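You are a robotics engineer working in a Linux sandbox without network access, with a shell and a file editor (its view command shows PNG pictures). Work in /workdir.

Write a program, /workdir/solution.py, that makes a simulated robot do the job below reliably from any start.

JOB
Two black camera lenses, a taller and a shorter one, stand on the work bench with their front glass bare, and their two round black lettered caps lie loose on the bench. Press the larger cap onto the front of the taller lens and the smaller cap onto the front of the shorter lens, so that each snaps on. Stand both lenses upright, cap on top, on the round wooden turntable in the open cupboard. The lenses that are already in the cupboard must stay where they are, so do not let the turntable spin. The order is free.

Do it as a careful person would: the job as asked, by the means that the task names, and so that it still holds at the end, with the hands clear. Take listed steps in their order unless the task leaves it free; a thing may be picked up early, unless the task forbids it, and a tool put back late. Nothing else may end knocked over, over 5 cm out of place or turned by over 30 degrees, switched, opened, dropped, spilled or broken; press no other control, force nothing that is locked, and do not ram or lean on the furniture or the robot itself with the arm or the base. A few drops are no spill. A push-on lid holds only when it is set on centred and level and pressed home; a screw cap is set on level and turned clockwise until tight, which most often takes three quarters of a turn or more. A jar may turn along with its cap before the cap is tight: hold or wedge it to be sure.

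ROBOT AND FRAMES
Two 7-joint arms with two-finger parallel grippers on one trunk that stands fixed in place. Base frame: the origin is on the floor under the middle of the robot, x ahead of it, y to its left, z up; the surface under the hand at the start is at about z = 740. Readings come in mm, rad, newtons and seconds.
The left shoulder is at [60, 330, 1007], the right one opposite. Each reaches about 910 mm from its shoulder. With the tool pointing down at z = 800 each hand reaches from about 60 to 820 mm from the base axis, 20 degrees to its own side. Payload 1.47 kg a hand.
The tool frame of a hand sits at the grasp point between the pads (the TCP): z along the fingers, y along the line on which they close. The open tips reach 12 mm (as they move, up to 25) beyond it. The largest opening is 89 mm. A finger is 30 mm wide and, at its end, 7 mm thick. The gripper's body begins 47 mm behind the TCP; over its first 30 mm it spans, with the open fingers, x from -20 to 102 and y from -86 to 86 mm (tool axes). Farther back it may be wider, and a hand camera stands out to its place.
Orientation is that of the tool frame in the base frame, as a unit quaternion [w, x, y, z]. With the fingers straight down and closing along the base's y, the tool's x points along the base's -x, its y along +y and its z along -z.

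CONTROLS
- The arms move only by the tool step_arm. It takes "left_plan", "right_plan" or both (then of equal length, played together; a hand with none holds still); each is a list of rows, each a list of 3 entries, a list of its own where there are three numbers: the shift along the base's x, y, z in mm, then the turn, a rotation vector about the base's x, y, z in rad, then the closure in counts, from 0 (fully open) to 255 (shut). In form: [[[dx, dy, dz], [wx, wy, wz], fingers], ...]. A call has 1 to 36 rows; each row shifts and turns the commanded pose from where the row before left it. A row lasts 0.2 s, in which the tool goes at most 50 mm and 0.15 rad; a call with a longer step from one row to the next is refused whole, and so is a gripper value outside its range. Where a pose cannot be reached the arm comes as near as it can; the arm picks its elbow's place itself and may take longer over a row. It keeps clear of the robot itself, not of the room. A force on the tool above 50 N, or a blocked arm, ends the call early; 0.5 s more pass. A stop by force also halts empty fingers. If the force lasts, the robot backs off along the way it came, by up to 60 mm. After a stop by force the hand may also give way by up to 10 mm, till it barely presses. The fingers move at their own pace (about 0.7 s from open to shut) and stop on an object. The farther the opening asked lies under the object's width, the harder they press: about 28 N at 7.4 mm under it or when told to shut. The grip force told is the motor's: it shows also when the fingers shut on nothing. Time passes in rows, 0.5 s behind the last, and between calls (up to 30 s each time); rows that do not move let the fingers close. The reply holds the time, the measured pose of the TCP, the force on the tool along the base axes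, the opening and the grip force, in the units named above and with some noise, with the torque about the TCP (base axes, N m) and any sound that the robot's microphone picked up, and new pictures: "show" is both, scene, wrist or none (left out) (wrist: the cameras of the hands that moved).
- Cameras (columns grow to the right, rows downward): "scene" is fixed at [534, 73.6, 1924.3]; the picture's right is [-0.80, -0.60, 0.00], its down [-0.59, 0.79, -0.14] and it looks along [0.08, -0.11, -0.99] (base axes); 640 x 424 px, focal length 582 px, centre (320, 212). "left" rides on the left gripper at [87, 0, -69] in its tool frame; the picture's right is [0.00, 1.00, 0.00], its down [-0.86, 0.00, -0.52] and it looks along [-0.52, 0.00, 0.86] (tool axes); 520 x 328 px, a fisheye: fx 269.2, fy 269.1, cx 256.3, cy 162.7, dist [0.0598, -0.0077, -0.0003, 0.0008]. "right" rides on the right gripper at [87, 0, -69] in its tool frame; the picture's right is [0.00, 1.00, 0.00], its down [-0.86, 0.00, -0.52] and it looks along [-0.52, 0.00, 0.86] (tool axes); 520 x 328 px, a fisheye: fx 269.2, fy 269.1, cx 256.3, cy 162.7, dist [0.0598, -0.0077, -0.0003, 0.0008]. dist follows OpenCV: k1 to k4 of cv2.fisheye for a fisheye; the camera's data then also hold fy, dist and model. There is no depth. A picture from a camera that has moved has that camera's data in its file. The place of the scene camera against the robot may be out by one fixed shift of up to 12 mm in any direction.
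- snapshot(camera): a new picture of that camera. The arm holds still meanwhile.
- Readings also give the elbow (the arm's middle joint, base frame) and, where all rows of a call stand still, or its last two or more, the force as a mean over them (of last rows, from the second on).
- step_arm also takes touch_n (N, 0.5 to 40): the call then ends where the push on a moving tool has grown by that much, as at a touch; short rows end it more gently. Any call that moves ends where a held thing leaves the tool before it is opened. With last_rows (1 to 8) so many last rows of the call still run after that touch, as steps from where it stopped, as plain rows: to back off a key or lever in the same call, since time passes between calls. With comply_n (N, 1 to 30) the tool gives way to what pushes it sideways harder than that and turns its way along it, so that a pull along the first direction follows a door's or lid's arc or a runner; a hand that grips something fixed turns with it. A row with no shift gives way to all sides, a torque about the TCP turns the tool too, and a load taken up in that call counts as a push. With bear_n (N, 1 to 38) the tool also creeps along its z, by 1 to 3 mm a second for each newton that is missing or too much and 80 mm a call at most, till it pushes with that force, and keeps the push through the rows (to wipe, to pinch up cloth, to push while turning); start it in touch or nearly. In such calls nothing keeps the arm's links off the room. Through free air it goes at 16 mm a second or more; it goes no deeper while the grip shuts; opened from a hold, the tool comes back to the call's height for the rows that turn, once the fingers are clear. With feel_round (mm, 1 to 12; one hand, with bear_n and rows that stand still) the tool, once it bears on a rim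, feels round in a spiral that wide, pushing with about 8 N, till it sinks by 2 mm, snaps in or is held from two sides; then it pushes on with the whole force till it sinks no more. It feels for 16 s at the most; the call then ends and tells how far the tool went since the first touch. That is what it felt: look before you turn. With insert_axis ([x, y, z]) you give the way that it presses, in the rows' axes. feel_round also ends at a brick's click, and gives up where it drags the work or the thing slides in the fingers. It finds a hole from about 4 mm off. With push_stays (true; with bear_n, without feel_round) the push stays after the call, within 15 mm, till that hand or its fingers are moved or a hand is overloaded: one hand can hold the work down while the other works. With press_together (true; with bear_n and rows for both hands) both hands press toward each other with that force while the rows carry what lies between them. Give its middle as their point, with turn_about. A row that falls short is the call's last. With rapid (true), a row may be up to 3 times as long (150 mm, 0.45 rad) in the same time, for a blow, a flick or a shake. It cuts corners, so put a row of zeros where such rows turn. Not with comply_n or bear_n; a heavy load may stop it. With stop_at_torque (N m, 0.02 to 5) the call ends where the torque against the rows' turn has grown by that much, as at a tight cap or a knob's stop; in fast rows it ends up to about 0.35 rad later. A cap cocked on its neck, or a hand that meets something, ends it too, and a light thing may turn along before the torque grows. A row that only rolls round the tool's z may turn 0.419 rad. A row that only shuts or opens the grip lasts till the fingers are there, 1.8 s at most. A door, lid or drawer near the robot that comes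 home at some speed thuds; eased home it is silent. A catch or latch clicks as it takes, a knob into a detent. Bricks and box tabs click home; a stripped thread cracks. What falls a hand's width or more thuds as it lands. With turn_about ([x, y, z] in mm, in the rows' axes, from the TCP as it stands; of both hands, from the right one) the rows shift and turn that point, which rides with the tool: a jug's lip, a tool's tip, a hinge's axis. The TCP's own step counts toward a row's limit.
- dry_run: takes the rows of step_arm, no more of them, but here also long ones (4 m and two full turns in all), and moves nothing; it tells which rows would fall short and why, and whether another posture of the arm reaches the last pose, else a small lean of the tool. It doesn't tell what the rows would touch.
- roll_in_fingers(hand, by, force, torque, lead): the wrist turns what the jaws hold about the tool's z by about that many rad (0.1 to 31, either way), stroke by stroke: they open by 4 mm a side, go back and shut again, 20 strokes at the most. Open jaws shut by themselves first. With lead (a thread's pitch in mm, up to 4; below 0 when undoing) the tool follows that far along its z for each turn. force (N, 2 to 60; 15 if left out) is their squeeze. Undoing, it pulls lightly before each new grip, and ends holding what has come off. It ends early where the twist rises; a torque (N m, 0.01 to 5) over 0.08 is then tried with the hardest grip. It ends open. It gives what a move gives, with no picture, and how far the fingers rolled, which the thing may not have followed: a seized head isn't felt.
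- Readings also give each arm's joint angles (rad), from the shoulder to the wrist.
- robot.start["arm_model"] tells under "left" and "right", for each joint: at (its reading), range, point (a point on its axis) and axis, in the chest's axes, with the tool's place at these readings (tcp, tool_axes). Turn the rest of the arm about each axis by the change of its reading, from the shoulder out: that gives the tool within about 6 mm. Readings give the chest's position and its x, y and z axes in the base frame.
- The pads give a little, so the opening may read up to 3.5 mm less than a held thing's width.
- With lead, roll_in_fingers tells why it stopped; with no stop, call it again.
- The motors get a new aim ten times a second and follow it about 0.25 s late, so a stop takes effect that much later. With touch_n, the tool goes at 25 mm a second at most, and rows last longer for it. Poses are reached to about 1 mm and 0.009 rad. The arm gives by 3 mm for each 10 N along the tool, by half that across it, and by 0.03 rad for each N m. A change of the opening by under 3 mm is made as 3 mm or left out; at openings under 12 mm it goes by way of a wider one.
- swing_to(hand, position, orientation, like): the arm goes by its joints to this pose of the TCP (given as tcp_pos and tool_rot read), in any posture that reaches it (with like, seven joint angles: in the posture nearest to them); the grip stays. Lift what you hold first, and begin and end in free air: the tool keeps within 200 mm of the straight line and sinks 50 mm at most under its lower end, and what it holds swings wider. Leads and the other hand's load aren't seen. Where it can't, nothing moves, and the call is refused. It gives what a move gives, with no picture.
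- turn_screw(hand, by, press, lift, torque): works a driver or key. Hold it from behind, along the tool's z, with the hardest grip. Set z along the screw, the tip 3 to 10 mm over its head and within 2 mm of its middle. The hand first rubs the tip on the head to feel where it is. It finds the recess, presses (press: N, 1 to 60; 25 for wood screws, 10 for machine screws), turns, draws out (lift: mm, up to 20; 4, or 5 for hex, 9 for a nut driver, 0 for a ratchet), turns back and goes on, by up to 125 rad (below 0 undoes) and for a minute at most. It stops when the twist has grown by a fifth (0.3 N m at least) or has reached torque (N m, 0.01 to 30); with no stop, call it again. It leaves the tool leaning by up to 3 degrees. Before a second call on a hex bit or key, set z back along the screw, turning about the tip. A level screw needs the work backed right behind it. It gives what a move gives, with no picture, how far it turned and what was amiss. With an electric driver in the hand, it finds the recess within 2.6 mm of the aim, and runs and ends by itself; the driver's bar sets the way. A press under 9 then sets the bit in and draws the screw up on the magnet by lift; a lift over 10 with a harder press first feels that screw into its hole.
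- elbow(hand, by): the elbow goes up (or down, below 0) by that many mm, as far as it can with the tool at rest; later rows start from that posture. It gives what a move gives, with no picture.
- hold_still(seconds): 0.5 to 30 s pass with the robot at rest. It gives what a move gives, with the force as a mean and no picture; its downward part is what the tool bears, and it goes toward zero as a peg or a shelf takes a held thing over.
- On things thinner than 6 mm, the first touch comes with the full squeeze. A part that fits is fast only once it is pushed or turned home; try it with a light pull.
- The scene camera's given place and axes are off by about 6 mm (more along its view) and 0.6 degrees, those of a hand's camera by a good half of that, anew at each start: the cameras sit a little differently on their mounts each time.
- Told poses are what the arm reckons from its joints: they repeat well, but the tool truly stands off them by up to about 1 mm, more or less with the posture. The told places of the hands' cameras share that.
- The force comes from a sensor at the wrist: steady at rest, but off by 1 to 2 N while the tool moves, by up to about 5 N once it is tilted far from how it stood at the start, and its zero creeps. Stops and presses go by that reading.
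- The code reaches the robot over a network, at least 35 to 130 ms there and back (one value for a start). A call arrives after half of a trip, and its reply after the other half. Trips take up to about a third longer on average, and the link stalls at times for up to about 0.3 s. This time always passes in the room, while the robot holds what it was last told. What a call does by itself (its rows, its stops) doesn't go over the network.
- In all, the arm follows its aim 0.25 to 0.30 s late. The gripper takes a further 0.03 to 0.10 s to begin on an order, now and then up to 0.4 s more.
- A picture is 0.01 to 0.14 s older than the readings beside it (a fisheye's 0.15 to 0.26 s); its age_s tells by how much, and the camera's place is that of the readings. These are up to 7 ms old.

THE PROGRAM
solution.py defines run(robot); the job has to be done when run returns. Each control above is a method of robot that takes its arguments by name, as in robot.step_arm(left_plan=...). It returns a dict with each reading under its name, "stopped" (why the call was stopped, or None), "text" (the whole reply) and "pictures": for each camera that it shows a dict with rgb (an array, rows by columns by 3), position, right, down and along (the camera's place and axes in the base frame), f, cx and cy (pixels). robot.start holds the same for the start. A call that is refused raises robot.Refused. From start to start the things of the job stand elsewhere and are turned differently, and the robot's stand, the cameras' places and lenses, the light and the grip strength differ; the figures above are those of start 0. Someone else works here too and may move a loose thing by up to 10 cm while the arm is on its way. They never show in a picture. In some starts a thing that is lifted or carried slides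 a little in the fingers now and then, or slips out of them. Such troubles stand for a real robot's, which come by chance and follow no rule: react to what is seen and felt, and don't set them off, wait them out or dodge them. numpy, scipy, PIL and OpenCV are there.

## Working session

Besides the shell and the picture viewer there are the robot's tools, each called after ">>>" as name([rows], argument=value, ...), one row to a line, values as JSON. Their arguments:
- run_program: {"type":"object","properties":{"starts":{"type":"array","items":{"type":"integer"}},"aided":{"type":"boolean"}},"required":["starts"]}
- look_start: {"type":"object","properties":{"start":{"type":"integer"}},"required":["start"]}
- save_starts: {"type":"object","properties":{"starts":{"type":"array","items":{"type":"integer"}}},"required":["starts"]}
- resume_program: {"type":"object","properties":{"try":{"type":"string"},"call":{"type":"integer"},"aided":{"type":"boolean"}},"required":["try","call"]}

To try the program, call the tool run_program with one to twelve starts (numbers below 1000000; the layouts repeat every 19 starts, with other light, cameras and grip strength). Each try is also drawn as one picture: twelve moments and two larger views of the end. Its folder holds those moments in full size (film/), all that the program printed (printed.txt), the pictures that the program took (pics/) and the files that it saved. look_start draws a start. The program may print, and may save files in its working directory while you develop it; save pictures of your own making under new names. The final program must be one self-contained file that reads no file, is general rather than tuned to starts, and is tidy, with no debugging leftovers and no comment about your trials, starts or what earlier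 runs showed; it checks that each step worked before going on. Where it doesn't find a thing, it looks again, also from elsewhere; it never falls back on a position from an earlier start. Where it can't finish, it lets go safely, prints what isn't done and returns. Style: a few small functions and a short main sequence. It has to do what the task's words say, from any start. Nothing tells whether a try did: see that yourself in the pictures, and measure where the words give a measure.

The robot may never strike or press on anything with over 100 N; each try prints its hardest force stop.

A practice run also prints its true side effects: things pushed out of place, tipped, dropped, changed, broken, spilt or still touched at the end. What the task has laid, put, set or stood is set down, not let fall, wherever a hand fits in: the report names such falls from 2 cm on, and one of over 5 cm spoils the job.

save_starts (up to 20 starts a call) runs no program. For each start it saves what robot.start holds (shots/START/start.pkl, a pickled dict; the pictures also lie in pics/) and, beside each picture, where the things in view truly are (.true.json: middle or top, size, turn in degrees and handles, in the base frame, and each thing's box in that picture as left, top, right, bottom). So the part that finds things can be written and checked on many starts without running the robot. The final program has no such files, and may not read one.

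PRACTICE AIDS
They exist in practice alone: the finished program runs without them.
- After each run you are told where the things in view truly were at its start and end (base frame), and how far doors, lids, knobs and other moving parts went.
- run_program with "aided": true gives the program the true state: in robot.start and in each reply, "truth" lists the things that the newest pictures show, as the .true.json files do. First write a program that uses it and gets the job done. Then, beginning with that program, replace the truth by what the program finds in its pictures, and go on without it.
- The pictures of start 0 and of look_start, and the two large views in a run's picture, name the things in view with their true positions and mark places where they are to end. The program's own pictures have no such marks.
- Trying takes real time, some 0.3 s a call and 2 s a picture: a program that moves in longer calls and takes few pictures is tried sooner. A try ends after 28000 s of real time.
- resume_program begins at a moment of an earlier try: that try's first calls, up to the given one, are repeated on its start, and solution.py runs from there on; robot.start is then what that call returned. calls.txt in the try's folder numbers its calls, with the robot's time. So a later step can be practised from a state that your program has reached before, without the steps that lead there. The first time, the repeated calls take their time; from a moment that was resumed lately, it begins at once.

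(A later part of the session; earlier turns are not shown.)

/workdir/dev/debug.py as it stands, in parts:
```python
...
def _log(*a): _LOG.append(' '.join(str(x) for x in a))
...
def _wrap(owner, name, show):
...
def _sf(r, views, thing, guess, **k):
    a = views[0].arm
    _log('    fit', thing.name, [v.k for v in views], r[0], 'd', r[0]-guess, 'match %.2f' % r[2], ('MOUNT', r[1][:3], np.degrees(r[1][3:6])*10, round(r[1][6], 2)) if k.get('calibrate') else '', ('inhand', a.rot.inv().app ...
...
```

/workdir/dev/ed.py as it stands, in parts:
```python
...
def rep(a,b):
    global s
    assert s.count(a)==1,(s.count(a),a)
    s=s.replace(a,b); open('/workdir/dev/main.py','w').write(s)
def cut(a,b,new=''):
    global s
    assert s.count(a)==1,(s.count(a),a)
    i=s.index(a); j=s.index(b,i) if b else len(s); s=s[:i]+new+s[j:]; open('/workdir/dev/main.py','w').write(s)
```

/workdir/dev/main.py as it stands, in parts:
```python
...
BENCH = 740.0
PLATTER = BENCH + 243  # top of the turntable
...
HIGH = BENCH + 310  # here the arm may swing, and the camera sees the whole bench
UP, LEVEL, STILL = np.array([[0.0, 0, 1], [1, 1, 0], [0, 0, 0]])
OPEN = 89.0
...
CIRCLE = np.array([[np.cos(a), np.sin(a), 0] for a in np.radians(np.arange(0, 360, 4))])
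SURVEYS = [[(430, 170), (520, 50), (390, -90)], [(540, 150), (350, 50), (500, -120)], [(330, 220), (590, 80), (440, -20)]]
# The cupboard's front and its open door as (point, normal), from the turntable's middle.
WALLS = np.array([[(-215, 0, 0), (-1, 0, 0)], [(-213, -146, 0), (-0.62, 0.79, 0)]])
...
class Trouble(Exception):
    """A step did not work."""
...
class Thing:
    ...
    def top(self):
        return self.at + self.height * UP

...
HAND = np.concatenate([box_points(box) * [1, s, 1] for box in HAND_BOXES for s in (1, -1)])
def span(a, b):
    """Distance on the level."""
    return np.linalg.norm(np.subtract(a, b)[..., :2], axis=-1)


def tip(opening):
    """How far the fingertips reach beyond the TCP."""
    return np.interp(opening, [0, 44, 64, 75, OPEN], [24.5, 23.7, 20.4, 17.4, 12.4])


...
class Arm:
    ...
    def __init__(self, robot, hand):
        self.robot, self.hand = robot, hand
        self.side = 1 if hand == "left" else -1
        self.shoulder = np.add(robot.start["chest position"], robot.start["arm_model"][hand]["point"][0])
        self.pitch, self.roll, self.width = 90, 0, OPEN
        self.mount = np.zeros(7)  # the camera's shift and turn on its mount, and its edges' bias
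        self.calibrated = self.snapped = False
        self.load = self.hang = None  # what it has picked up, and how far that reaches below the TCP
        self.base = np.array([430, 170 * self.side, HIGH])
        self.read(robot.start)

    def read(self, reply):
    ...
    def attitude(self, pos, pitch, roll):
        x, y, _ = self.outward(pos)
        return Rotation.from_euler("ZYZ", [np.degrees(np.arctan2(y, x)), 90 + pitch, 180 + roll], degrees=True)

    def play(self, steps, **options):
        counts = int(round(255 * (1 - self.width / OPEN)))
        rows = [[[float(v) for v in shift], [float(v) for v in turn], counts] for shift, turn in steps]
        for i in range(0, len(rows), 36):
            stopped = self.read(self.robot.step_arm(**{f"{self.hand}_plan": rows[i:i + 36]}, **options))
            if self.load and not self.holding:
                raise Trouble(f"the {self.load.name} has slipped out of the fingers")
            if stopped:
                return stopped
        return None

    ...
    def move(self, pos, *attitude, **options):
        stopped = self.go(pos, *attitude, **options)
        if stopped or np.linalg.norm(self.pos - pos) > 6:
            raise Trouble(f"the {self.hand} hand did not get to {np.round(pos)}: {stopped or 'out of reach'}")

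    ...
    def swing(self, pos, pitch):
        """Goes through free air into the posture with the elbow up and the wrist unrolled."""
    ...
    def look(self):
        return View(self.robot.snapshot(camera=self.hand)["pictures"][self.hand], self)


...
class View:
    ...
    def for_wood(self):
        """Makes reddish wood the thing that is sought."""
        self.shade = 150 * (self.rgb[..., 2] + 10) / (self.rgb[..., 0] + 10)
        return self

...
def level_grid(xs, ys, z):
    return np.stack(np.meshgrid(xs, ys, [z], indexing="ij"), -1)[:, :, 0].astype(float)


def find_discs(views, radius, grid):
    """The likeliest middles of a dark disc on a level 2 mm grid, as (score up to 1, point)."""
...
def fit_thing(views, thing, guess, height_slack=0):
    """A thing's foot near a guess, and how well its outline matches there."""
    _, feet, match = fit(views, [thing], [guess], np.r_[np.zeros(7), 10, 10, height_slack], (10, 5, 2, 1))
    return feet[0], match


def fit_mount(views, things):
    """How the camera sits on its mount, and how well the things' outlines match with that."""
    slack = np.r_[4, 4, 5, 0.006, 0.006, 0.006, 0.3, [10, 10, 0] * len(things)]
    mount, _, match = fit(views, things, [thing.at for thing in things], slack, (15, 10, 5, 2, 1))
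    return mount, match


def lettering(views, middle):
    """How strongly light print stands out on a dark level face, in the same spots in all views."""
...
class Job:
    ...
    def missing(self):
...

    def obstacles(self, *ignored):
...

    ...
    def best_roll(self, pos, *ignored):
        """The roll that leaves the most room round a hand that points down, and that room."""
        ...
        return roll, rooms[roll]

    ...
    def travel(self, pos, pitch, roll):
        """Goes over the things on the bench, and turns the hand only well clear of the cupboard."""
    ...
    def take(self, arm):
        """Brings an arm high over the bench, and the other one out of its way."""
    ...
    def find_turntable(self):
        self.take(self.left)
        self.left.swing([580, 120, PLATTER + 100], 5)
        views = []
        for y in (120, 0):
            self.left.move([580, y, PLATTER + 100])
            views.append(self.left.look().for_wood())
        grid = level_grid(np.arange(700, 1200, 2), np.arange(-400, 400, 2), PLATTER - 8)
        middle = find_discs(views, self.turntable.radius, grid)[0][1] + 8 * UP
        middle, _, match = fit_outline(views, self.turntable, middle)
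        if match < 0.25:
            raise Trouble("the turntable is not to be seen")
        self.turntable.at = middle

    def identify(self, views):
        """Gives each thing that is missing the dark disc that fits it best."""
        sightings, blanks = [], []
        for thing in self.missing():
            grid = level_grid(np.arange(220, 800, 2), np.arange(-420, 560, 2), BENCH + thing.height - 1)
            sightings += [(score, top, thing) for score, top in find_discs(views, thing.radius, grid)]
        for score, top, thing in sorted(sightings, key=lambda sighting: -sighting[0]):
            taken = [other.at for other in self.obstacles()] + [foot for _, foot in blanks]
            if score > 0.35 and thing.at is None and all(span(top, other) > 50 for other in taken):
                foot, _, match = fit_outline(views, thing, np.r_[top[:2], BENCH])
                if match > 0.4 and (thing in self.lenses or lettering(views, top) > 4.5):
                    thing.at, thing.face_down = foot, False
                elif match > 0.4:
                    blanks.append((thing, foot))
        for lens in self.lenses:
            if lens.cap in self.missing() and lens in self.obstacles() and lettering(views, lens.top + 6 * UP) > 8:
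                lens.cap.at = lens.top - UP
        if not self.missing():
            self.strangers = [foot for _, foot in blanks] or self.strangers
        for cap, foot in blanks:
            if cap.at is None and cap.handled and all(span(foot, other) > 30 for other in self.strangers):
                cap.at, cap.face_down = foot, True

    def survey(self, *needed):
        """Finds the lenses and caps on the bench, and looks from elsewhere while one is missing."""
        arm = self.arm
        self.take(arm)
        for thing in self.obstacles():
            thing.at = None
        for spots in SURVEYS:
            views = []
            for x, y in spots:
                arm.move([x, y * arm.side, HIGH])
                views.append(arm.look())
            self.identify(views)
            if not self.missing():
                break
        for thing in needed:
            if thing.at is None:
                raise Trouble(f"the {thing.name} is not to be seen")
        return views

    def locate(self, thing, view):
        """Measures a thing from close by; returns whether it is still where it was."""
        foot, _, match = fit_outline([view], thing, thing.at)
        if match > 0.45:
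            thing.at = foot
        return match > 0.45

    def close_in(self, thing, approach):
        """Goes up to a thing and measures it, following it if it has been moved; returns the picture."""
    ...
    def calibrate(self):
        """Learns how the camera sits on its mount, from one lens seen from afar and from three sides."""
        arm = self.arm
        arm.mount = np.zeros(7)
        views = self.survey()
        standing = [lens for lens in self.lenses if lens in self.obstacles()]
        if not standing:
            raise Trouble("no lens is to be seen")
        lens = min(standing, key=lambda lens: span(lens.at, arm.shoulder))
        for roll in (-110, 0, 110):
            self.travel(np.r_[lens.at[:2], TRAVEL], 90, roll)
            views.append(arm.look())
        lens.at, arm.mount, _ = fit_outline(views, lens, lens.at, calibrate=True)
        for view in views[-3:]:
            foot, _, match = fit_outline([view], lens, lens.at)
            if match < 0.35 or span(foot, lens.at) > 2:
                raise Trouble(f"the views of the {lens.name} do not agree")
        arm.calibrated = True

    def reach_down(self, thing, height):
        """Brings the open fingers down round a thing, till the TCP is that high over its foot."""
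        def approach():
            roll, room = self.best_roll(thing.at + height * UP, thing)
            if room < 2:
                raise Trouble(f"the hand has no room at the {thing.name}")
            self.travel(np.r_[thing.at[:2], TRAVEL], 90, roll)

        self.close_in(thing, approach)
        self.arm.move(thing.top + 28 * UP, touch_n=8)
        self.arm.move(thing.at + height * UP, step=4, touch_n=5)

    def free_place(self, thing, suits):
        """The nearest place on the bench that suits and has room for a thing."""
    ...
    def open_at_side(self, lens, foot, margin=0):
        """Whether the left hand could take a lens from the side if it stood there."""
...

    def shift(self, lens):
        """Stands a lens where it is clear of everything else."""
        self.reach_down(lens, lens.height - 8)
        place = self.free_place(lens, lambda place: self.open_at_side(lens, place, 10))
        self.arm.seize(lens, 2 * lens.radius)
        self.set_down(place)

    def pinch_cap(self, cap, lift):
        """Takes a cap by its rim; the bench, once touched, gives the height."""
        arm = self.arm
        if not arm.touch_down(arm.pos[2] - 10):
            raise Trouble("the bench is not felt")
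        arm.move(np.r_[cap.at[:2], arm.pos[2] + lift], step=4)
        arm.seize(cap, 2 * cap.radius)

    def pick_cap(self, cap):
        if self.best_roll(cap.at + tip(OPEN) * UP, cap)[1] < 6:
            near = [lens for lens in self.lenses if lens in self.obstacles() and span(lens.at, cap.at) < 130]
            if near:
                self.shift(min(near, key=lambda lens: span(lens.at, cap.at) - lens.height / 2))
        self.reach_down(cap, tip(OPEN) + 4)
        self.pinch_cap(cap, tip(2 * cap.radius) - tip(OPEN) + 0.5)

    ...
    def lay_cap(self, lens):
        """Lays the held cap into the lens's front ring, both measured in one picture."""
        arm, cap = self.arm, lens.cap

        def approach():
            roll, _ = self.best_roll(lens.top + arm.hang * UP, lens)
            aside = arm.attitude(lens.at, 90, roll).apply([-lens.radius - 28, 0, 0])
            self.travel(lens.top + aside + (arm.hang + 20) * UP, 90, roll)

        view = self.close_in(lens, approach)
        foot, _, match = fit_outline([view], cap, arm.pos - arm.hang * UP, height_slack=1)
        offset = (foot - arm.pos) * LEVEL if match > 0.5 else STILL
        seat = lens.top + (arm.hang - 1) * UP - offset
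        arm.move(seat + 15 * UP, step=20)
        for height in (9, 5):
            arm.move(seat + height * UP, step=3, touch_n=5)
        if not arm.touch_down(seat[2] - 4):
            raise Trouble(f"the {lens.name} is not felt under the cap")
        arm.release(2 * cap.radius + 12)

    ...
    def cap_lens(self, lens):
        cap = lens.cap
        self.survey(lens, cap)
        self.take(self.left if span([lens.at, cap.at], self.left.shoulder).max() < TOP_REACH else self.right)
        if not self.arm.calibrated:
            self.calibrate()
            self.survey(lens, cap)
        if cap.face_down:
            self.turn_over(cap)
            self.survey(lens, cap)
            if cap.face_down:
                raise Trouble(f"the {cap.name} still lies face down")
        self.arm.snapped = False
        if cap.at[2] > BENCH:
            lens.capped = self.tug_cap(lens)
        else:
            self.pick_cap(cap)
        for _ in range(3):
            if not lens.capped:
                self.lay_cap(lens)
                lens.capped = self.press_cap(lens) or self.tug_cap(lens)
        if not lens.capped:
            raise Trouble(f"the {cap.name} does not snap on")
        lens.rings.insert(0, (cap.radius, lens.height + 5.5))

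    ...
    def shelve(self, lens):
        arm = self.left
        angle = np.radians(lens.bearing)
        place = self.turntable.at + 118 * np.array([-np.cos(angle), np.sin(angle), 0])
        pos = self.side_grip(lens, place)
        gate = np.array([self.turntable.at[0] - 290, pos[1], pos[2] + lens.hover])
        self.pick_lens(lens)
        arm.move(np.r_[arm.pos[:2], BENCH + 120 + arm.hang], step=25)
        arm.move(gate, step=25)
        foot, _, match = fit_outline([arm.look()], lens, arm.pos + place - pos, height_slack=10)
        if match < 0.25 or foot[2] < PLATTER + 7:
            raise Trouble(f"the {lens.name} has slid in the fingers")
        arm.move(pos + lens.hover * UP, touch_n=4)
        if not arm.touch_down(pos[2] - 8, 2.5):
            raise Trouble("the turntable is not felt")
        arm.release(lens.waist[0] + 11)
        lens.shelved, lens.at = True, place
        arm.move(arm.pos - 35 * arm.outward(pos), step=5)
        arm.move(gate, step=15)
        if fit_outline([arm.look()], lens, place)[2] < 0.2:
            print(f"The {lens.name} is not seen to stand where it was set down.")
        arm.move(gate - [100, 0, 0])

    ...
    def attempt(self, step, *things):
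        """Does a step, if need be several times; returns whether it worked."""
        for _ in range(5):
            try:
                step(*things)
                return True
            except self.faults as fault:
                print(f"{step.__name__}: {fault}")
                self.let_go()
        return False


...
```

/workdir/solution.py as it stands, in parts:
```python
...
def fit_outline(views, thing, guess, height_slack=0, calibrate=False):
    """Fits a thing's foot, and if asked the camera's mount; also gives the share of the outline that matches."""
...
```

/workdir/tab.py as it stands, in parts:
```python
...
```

```bash
cd /workdir && cat dev/debug.py dev/build.sh dev/ed.py dev/sum.py dev/show.py; ls; ls runs | tail -20
```

```text
# ======== development logging ========
import pickle as _pk, time as _tm
np.set_printoptions(precision=1, suppress=True, linewidth=200)
_LOG = []
_T = {}
def _log(*a): _LOG.append(' '.join(str(x) for x in a))
class _Spy:
    def __init__(s, r): s._r = r; s.start = r.start; s.Refused = r.Refused; s.n = 0
    def __getattr__(s, name):
        f = getattr(s._r, name)
        def g(**k):
            r = f(**k); s.n += 1
            h = k.get('hand') or ('left' if 'left_plan' in k else 'right')
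            if name != 'snapshot':
                _log(f'#{s.n}', r['t'], name[:5], h[0], np.array(r[h+'_tcp_pos']), 'F', r[h+'_wrist_force'], 'M', r[h+'_wrist_torque'], 'op', r[h+'_opening'], r[h+'_grip_force'], 'q', [round(v, 2) for v in r[h+'_joint angles']])
                for l in r['text'].split('\n'):
                    if not l.startswith(('t:', 'left_', 'right_', 'chest', 'left joints', 'right joints')): _log('    >>', 'touch' if 'as was asked' in l else l[:250])
            else:
                _log(f'#{s.n} look', len(_VIEWS))
                for t in r.get('truth', []):
                    if t['name'].endswith(('wide lens', 'angle lens', 'wide lens front cap', 'angle lens front cap')):
                        v = (t['centre'], t.get('tilt'))
                        if _T.get(t['name']) != v: _log('    T', t['name'], *v)
                        _T[t['name']] = v
            return r
        return g
_VIEWS = []
def _wrap(owner, name, show):
    f = owner[name] if isinstance(owner, dict) else getattr(owner, name)
    def g(*a, **k):
        if show is None: _log('==', name, *[getattr(x, 'name', getattr(x, 'hand', '')) for x in a])
        r = f(*a, **k)
        if show: show(r, *a, **k)
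        return r
    g.__name__ = name
    owner.__setitem__(name, g) if isinstance(owner, dict) else setattr(owner, name, g)
def _sv(r, v, pic, arm):
    v.k = len(_VIEWS); _VIEWS.append(dict(pic={k: (cv2.imencode('.png', x)[1] if k == 'rgb' else x) for k, x in pic.items()}, pos=arm.pos, rot=arm.rot.as_quat(), opening=arm.opening, mount=arm.mount, hand=arm.hand, holding=arm.holding))
def _sf(r, views, thing, guess, **k):
    a = views[0].arm
    _log('    fit', thing.name, [v.k for v in views], r[0], 'd', r[0]-guess, 'match %.2f' % r[2], ('MOUNT', r[1][:3], np.degrees(r[1][3:6])*10, round(r[1][6], 2)) if k.get('calibrate') else '', ('inhand', a.rot.inv().apply(r[0]-a.pos)) if k.get('height_slack') else '')
_wrap(View, '__init__', _sv)
_wrap(globals(), 'fit_outline', _sf)
_wrap(globals(), 'find_discs', lambda r, v, rad, g: _log('    discs', rad, *['%.2f@%d,%d' % (s, p[0], p[1]) for s, p in r]))
_wrap(globals(), 'lettering', lambda r, v, m: _log('    letter %.1f' % r, m, [x.k for x in v]))
_wrap(Job, 'best_roll', lambda r, *a: _log('    roll', r[0], 'room %.0f' % r[1]))
for _n, _f in list(vars(Job).items()):
    if callable(_f) and _n not in ('__init__', 'room', 'best_roll', 'on_bench', 'side_grip', 'take', 'travel', 'locate', 'release', 'close_in', 'attempt', 'missing', 'obstacles', 'carrying_height', 'identify', 'open_at_side', 'pinch_cap', 'reach_down'): _wrap(Job, _n, None)
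_run, _print = run, print
def print(*a): _log('PRINT', *a); _print(*a)
def run(robot):
    try: _run(_Spy(robot))
    finally:
        open('log.txt', 'w').write('\n'.join(_LOG) + '\n'); _pk.dump(_VIEWS, open('views.pkl', 'wb'))
cd /workdir; cat dev/main.py dev/debug.py $1 > solution.py; python3 -c "import solution"
s=open('/workdir/dev/main.py').read()
def rep(a,b):
    global s
    assert s.count(a)==1,(s.count(a),a)
    s=s.replace(a,b); open('/workdir/dev/main.py','w').write(s)
def cut(a,b,new=''):
    global s
    assert s.count(a)==1,(s.count(a),a)
    i=s.index(a); j=s.index(b,i) if b else len(s); s=s[:i]+new+s[j:]; open('/workdir/dev/main.py','w').write(s)
import sys,glob,re
for d in sorted(glob.glob(f'/workdir/runs/{int(sys.argv[1]):03d}_*'),key=lambda d:int(d.split('start')[1])):
    print('---',d.split('/')[-1]); last={}; call=''; step=''
    for l in open(d+'/log.txt'):
        l=l.rstrip()
        if l.startswith('#'): call=l.split()[0]
        if l.startswith('=='): step=l[3:]
        if l.startswith(('PRINT','    OFF')) or ('>>' in l and not l.endswith(('touch','snap'))) or l.startswith(('== shift','== turn_over','== tug','== stand')): print('  ',call,step,'|',l.strip()[:170])
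import sys,pickle,glob,cv2,numpy as np
sys.path.insert(0,'/workdir/dev')
from PIL import Image
from types import SimpleNamespace as NS
from scipy.spatial.transform import Rotation
import main
np.set_printoptions(precision=2,suppress=True,linewidth=200)
def rundir(n):
    n,_,s=str(n).partition('s'); return glob.glob(f'/workdir/runs/{int(n):03d}_start{s or "*"}')[0]
def views(n,ks=None,mount=None):
    out=[]; L=pickle.load(open(rundir(n)+'/views.pkl','rb'))
    for k in (range(len(L)) if ks is None else ks):
        d=L[k]; p=dict(d['pic']); p['rgb']=cv2.imdecode(p['rgb'],1)
        out.append(main.View(p,NS(pos=d['pos'],rot=Rotation.from_quat(d['rot']),opening=d['opening'],mount=d['mount'] if mount is None else mount,holding=d['holding'],hand=d['hand'])))
    return out
def gam(i,g=.6): return (255*(np.clip(i,0,255)/255.)**g).astype('u1')
def sheet(ims,cols,scale=1,names=None):
    ims=[cv2.resize(i if i.ndim==3 else np.dstack([i]*3),None,fx=scale,fy=scale,interpolation=cv2.INTER_AREA if scale<1 else cv2.INTER_CUBIC) for i in ims]
    for i,n in zip(ims,names or []): cv2.putText(i,str(n),(2,10),0,.38,(255,255,0))
    ims+=[ims[0]*0]*(-len(ims)%cols)
    Image.fromarray(np.vstack([np.hstack(ims[i:i+cols]) for i in range(0,len(ims),cols)])).save('/workdir/pics/m.png')
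if __name__=='__main__':
    ims=[];N=[]
    for a in sys.argv[3:]:
        n,ks=a.split(':'); ks=[int(k) for k in ks.split(',')]
        ims+=[gam(v.picture['rgb']) for v in views(n,ks)]; N+=[f'{n}:{k}' for k in ks]
    sheet(ims,int(sys.argv[1]),float(sys.argv[2]),N)
dev
pics
runs
shots
solution.py
start0
tab.py
014_start12
014_start13
014_start14
014_start16
014_start18
014_start2
014_start3
014_start6
014_start7
014_start8
015_start10
015_start11
015_start12
015_start14
015_start15
015_start17
015_start2
015_start4
015_start5
015_start9
```

```bash
cd /workdir && sed -n 328,415p dev/main.py
```

```text
def lettering(views, middle):
    """How strongly light print stands out on a dark level face, in the same spots in all views."""
    patch, marks = middle + level_grid(np.arange(-20, 21), np.arange(-20, 21), 0), []
    for view in views:
        pixels = view.project(patch)
        if sample(view.free, pixels).min() > 0.9:
            face = sample(view.rgb.mean(2), pixels)
            marks.append(cv2.morphologyEx(face, cv2.MORPH_TOPHAT, np.ones((11, 11), np.uint8)))
    return np.percentile(np.sort(marks, axis=0)[(len(marks) - 1) // 2], 95) if marks else 0


# ---------------------------------------------------------------- the job


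class Job:
    def __init__(self, robot):
        self.left, self.right = Arm(robot, "left"), Arm(robot, "right")
        self.arm = None  # the one that is over the bench
        self.strangers = []  # black discs without lettering, such as filters
        self.faults = (Trouble, robot.Refused)
        self.turntable = Thing("turntable", [(165, 0), (170, -5), (170, -12), (167, -21)])
        self.lenses = [
            Lens("taller lens", [(37.7, 99), (38.6, 91), (34.3, 22.5), (25.7, 1.5)],
                 cap=Thing("larger cap", [(37.2, 7.5), (37.2, 3)]), waist=(72, 65), pitch=20, hover=15, bearing=46),
            Lens("shorter lens", [(32.3, 57), (34.4, 49.5), (34.4, 45), (32, 32), (28, 4)],
                 cap=Thing("smaller cap", [(32.2, 7.5), (32.2, 3)]), waist=(69, 43), pitch=24, hover=20, bearing=-5),
        ]

    def on_bench(self):
        return ([lens for lens in self.lenses if not lens.shelved]
                + [lens.cap for lens in self.lenses if not lens.capped])

    def missing(self):
        return [thing for thing in self.on_bench() if thing.at is None]

    def obstacles(self, *ignored):
        return [thing for thing in self.on_bench() if thing.at is not None and thing not in (self.arm.load, *ignored)]

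    def room(self, points, *ignored):
        """The least distance of the points from the cupboard and from the things on the bench."""
        gaps = [(points - self.turntable.at - point) @ normal for point, normal in WALLS]
        gaps += [np.maximum(span(points, thing.at) - thing.radius, points[:, 2] - thing.top[2])
                 for thing in self.obstacles(*ignored)]
        return np.min(gaps)

    def best_roll(self, pos, *ignored):
        """The roll that leaves the most room round a hand that points down, and that room."""
        rooms = {roll: self.room(pos + self.arm.attitude(pos, 90, roll).apply(HAND), *ignored)
                 for roll in range(-160, 161, 5)}
        roll = max(rooms, key=lambda roll: min(rooms[roll], 25) - abs(roll) / 100)
        return roll, rooms[roll]

    def carrying_height(self, way):
        """How high the TCP has to be along the way for the hand and its load to pass over everything."""
        arm, swept = self.arm, []
        for pose in np.linspace(way[:-1], way[1:], 15).reshape(-1, 5):
            shape = np.r_[arm.attitude(pose[:3], *pose[3:]).apply(HAND), CIRCLE * arm.load.radius - arm.hang * UP]
            swept.append(pose[:3] * LEVEL + shape)
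        swept = np.concatenate(swept)
        heights = [thing.top[2] - swept[span(swept, thing.at) < thing.radius + 12, 2].min(initial=np.inf)
                   for thing in self.obstacles()]
        return max([BENCH + arm.hang] + heights) + 14

    def travel(self, pos, pitch, roll):
        """Goes over the things on the bench, and turns the hand only well clear of the cupboard."""
        arm = self.arm
        way = np.array([[*arm.pos, arm.pitch, arm.roll]] * 3 + [[*pos, pitch, roll]] * 3)
        for point, normal in WALLS:
            way[2:4, :3] += np.outer(np.maximum(0, 125 - (way[2:4, :3] - self.turntable.at - point) @ normal), normal)
        way[1:5, 2] = np.maximum(way[1:5, 2], self.carrying_height(way[1:5]) if arm.load else TRAVEL)
        for last, pose in zip(way, way[1:]):
            if np.abs(pose - last).max() > 2:
                arm.move(pose[:3], *pose[3:])

    def take(self, arm):
        """Brings an arm high over the bench, and the other one out of its way."""
        if self.arm and self.arm.pos[2] < HIGH - 10:
            self.travel(self.arm.base, 55, 0)
        if arm is not self.arm:
            other = self.right if arm is self.left else self.left
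            other.swing(other.shoulder + [220, 30 * other.side, 150], 90)
        self.arm = arm
        arm.swing(arm.base, 55)

    def find_turntable(self):
        self.take(self.left)
        self.left.swing([580, 120, PLATTER + 100], 5)
```

```bash
cd /workdir/dev && cat > /tmp/e1.py <<'EOF'
import sys; sys.path.insert(0,'/workdir/dev')
from ed import *
rep('''# The cupboard's front and its open door''','''PEEKS = [[(580, 120, 100), (580, 0, 100)], [(600, 40, 130), (600, 160, 70)], [(540, 100, 60), (610, 20, 80)]]
# The cupboard's front and its open door''')
cut('    def find_turntable(self):','    def identify(self','''    def looks_from(self, places):
        views = []
        for place in places:
            self.arm.move(place)
            views.append(self.arm.look())
        return views

    def find_turntable(self):
        """Looks into the cupboard for the turntable's rim."""
        grid = level_grid(np.arange(700, 1200, 2), np.arange(-400, 400, 2), PLATTER - 20)
        self.take(self.left)
        self.left.swing(PEEKS[0][0] + PLATTER * UP, 5)
        for spots in PEEKS:
            views = [view.for_wood() for view in self.looks_from(spots + PLATTER * UP)]
            score, middle = find_discs(views, 168, grid)[0]
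            middle, match = fit_thing(views, self.turntable, middle + 20 * UP)
            if score > 0.22 and match > 0.3:
                self.turntable.at = middle
                return
        raise Trouble("the turntable is not to be seen")

''')
rep('''(170, -12), (167, -21)]''','''(170, -12), (167, -22)]''')
rep('''            if score > 0.35 and thing.at is None and all(span(top, other) > 50 for other in taken):
                foot, _, match = fit_outline(views, thing, np.r_[top[:2], BENCH])
                if match > 0.4 and (thing in self.lenses or lettering(views, top) > 4.5):
                    thing.at, thing.face_down = foot, False
                elif match > 0.4:''','''            if score > 0.4 and thing.at is None and all(span(top, other) > 50 for other in taken):
                foot, match = fit_thing(views, thing, np.r_[top[:2], BENCH])
                if match > 0.5 and (thing in self.lenses or lettering(views, top) > 4.5):
                    thing.at, thing.face_down = foot, False
                elif match > 0.6:''')
rep('''            views = []
            for x, y in spots:
                arm.move([x, y * arm.side, HIGH])
                views.append(arm.look())
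''','''            views = self.looks_from([(x, y * arm.side, HIGH) for x, y in spots])
''')
rep('foot, _, match = fit_outline([view], thing, thing.at)','foot, match = fit_thing([view], thing, thing.at)')
rep('''from one lens seen from afar and from three sides."""''','''from the things seen from afar and from close by, rolled three ways."""''')
cut('        lens.at, arm.mount, _ = fit_outline(','    def reach_down','''        mount, match = fit_mount(views, self.obstacles())
        if match < 0.5:
            raise Trouble("the views of the bench do not agree")
        arm.mount, arm.calibrated = mount, True

''')
rep('foot, _, match = fit_outline([view], cap,','foot, match = fit_thing([view], cap,')
rep('foot, _, match = fit_outline([arm.look()], lens,','foot, match = fit_thing([arm.look()], lens,')
rep('foot[2] < PLATTER + 7','foot[2] < PLATTER + 4')
rep('fit_outline([arm.look()], lens, place)[2]','fit_thing([arm.look()], lens, place)[1]')
rep('tip(2 * cap.radius) - tip(OPEN) + 0.5)','tip(2 * cap.radius) - tip(OPEN) - 0.5)')
rep('''        standing = [lens for lens in self.lenses if lens in self.obstacles()]
        if not standing:
            raise Trouble("no lens is to be seen")
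        lens = min(standing, key=lambda lens: span(lens.at, arm.shoulder))
''','''        if not self.standing():
            raise Trouble("no lens is to be seen")
        lens = min(self.standing(), key=lambda lens: span(lens.at, arm.shoulder))
''')
rep('''    def room(self, points''','''    def standing(self):
        return [lens for lens in self.lenses if lens in self.obstacles()]

    def room(self, points''')
rep('''        for lens in self.lenses:
            if lens.cap in self.missing() and lens in self.obstacles() and lettering''','''        for lens in self.standing():
            if lens.cap in self.missing() and lettering''')
rep('''near = [lens for lens in self.lenses if lens in self.obstacles() and span(lens.at, cap.at) < 130]''','''near = [lens for lens in self.standing() if span(lens.at, cap.at) < 130]''')
rep('''        roll = max(rooms, key=lambda roll: min(rooms[roll], 25) - abs(roll) / 100)
''','''        liked = self.arm.roll if self.arm.load else self.liked_roll
        roll = max(rooms, key=lambda roll: min(rooms[roll], 25) - abs(roll - liked) / 100)
''')
rep('''        self.faults = (''','''        self.liked_roll = 0  # differs from one attempt at a step to the next
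        self.faults = (''')
rep('''        for _ in range(5):
            try:''','''        for self.liked_roll in (0, 60, -60, 30, -30):
            try:''')
rep('''        place = self.free_place(lens, lambda place: self.open_at_side(lens, place, 10))
''','''        place = self.free_place(lens, lambda place: span(place, lens.at) > least and self.open_at_side(lens, place, 10))
''')
rep('''    def shift(self, lens):
        """Stands a lens where it is clear of everything else."""''','''    def shift(self, lens, least=0):
        """Stands a lens at least that far away, where it is clear of everything else."""''')
rep('''    def pinch_cap(self''','''    def uncover(self, cap):
        """Moves the lenses aside till a fallen cap shows, which may lean against one of them."""
        for lens in sorted(self.standing(), key=lambda lens: span(lens.at, self.arm.lost_at)):
            if cap.at is None:
                self.shift(lens, 110)
                self.survey()

    def pinch_cap(self''')
rep('''            if self.load and not self.holding:
''','''            if self.load and not self.holding:
                self.lost_at = self.pos
''')
rep('''        self.base = np.array([430, 170 * self.side, HIGH])
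''','''        self.base = self.lost_at = np.array([430, 170 * self.side, HIGH])
''')
rep('''        cap = lens.cap
        self.survey(lens, cap)
        self.take(''','''        cap = lens.cap
        self.survey(lens)
        if cap.at is None and cap.handled:
            self.uncover(cap)
        self.need(lens, cap)
        self.take(''')
rep('''        for thing in needed:
            if thing.at is None:
                raise Trouble(f"the {thing.name} is not to be seen")
        return views
''','''        self.need(*needed)
        return views

    def need(self, *things):
        for thing in things:
            if thing.at is None:
                raise Trouble(f"the {thing.name} is not to be seen")
''')
EOF
python3 /tmp/e1.py && grep -n fit_outline main.py
python3 - <<'EOF'
s=open('/workdir/dev/debug.py').read()
i=s.index('def _sf'); j=s.index("_wrap(globals(), 'find_discs'")
s=s[:i]+'''def _sf(r, views, thing, guess, **k):
    a = views[0].arm
    _log('    fit', thing.name, [v.k for v in views], r[0], 'd', r[0]-guess, 'match %.2f' % r[1], ('inhand', a.rot.inv().apply(r[0]-a.pos)) if k.get('height_slack') else '')
_wrap(View, '__init__', _sv)
_wrap(globals(), 'fit_thing', _sf)
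_wrap(globals(), 'fit_mount', lambda r, v, t: _log('    MOUNT', r[0][:3], np.degrees(r[0][3:6])*10, round(r[0][6], 2), 'match %.2f' % r[1]))
'''+s[j:]
s=s.replace("'reach_down'):","'reach_down', 'standing', 'need', 'looks_from'):")
open('/workdir/dev/debug.py','w').write(s)
EOF
sh build.sh; cat stats.py slide.py
```

```text
import sys,glob,re,numpy as np
R={}
rad={'taller lens':'38.6','shorter lens':'34.4','larger cap':'37.2','smaller cap':'32.2'}
for n in sys.argv[1:]:
  for d in glob.glob(f'/workdir/runs/{int(n):03d}_*'):
    D={}; tag=d.split('/')[-1].replace('_start','s').lstrip('0')
    for l in open(d+'/log.txt'):
        if l.startswith('    discs'): w=l.split(); D[w[1]]=[[float(x) for x in re.split('[@,]',c)] for c in w[2:]]
        m=re.match(r' +fit (\w+ \w+) \[([\d, ]+)\] \[([^\]]*)\].*match ([\d.]+)',l)
        if m and m[1] in rad:
            k=m[2].split(', '); p=[float(x) for x in m[3].split()]
            if len(k)==3:
                s=min(D[rad[m[1]]],key=lambda c:np.hypot(c[1]-p[0],c[2]-p[1]))[0]
                R.setdefault((m[1],'survey'),[]).append((float(m[4]),s,tag+':'+k[0]))
            elif len(k)==1: R.setdefault((m[1],'hand' if 'inhand' in l else 'shelf' if p[2]>900 else 'close'),[]).append((float(m[4]),tag+':'+k[0]))
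for k in sorted(R): print(*k,len(R[k]),'med',np.median([r[0] for r in R[k]]),*[' '.join(map(str,r))+' |' for r in sorted(R[k])[:6]])
import sys,glob,re
for n in sys.argv[1:]:
  for d in sorted(glob.glob(f'/workdir/runs/{int(n):03d}_*'),key=lambda d:int(d.split('start')[1])):
    L=open(d+'/log.txt').read().split('\n'); out=[]; t=0
    for i,l in enumerate(L):
        if l.startswith('== shelve'): t='taller' in l
        if 'inhand' in l and ' lens ' in l: out.append('gate %s m%s'%(l.split('d [')[1].split(']')[0].split()[-1],l.split('match ')[1][:4]))
        if l.endswith('>> touch'):
            k=L[i-1] if L[i-1].startswith('#') else L[i-2]
            m=re.search(r'\[([^\]]*)\]',k); z=float(m[1].split()[2])
            if z>1000: out.append('slid %.1f |'%(z-(1048 if t else 1026)))
    print(d.split('/')[-1],*out)
```

```bash
cd /workdir/dev && cat > /tmp/e2.py <<'EOF'
import sys; sys.path.insert(0,'/workdir/dev')
from ed import *
rep('def best_roll(self, pos, *ignored):','def best_roll(self, pos, *ignored, shape=HAND):')
rep('self.arm.attitude(pos, 90, roll).apply(HAND), *ignored)','self.arm.attitude(pos, 90, roll).apply(shape), *ignored)')
cut('''            roll, _ = self.best_roll(lens.top + arm.hang * UP, lens)''','''
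        view = self.close_in(lens, approach)''','''            pos, aside = lens.top + arm.hang * UP, [-lens.radius - 28, 0, -20]
            shape = np.r_[HAND, HAND + aside, CIRCLE * cap.radius + [0, 0, arm.hang] + aside]
            roll, _ = self.best_roll(pos, lens, shape=shape)
            self.travel(pos + arm.attitude(pos, 90, roll).apply(aside), 90, roll)
''')
EOF
python3 /tmp/e2.py; sed -i "s/_wrap(Job, 'best_roll', lambda r, \*a:/_wrap(Job, 'best_roll', lambda r, *a, **k:/" debug.py; sh build.sh; cp main.py main_v4.py; cd ..; python3 tab.py 2>/dev/null | head -25
```

```text
0 L [337.9, 198.2, 1216.5] R [310.2, -78.9, 1279.6] chest [-0.1, -0.2, 1007.2] cam [ 534.    73.6 1924.3] 582.5
     ultra-wide lens [530.0, -20.0, 771.0] [67.0, 67.0, 52.0] -90.0 [745.0, 797.0] None
     wide-angle lens [619.0, 135.0, 792.0] [78.0, 78.0, 94.0] -96.0 [744.0, 839.0] None
     turntable platter [991.0, 1.0, 983.0] [300.0, 300.0] -90.0 None None
     cupboard wing latch [540.0, -345.0, 1172.0] None None None [-0.62, 0.79, 0.0]
1 L [294.5, 126.6, 1266.0] R [298.9, -115.6, 1274.6] chest [-0.1, -0.2, 1006.9] cam [ 520.4   40.8 1992.2] 405.4
     ultra-wide lens [530.0, -20.0, 771.0] [67.0, 67.0, 52.0] -90.0 [745.0, 797.0] None
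     wide-angle lens [530.0, 120.0, 792.0] [78.0, 78.0, 94.0] -90.0 [744.0, 839.0] None
     turntable platter [991.0, 1.0, 983.0] [300.0, 300.0] -90.0 None None
     cupboard wing latch [540.0, -345.0, 1172.0] None None None [-0.62, 0.79, 0.0]
2 L [344.9, 183.8, 1185.6] R [364.4, -142.1, 1213.4] chest [0.0, -0.1, 1006.9] cam [ 500.6  -70.3 1880.8] 470.1
     ultra-wide lens [530.0, -20.0, 771.0] [67.0, 67.0, 52.0] -90.0 [745.0, 797.0] None
     wide-angle lens [628.0, 131.0, 792.0] [78.0, 78.0, 94.0] -166.0 [744.0, 839.0] None
     turntable platter [991.0, 1.0, 983.0] [300.0, 300.0] -90.0 None None
     cupboard wing latch [540.0, -345.0, 1172.0] None None None [-0.62, 0.79, 0.0]
     right cupboard door [646.0, -255.0, 990.0] None None None [0.0, 0.0, 1.0]
3 L [348.4, 178.7, 1266.4] R [358.2, -157.8, 1210.9] chest [0.0, 0.1, 1007.1] cam [ 534.1  100.5 1898.6] 512.5
     ultra-wide lens [530.0, -20.0, 771.0] [67.0, 67.0, 52.0] -90.0 [745.0, 797.0] None
     wide-angle lens [530.0, 120.0, 792.0] [78.0, 78.0, 94.0] -90.0 [744.0, 839.0] None
     turntable platter [991.0, 1.0, 983.0] [300.0, 300.0] -90.0 None None
     cupboard wing latch [540.0, -345.0, 1172.0] None None None [-0.62, 0.79, 0.0]
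     right cupboard door [646.0, -255.0, 990.0] None None None [0.0, 0.0, 1.0]
4 L [347.2, 179.9, 1229.1] R [367.1, -135.4, 1211.7] chest [0.0, 0.1, 1007.1] cam [ 378.1   64.  1932.3] 428.6
     ultra-wide lens [530.0, -20.0, 771.0] [67.0, 67.0, 52.0] -90.0 [745.0, 797.0] None
     wide-angle lens [530.0, 120.0, 792.0] [78.0, 78.0, 94.0] -90.0 [744.0, 839.0] None
```

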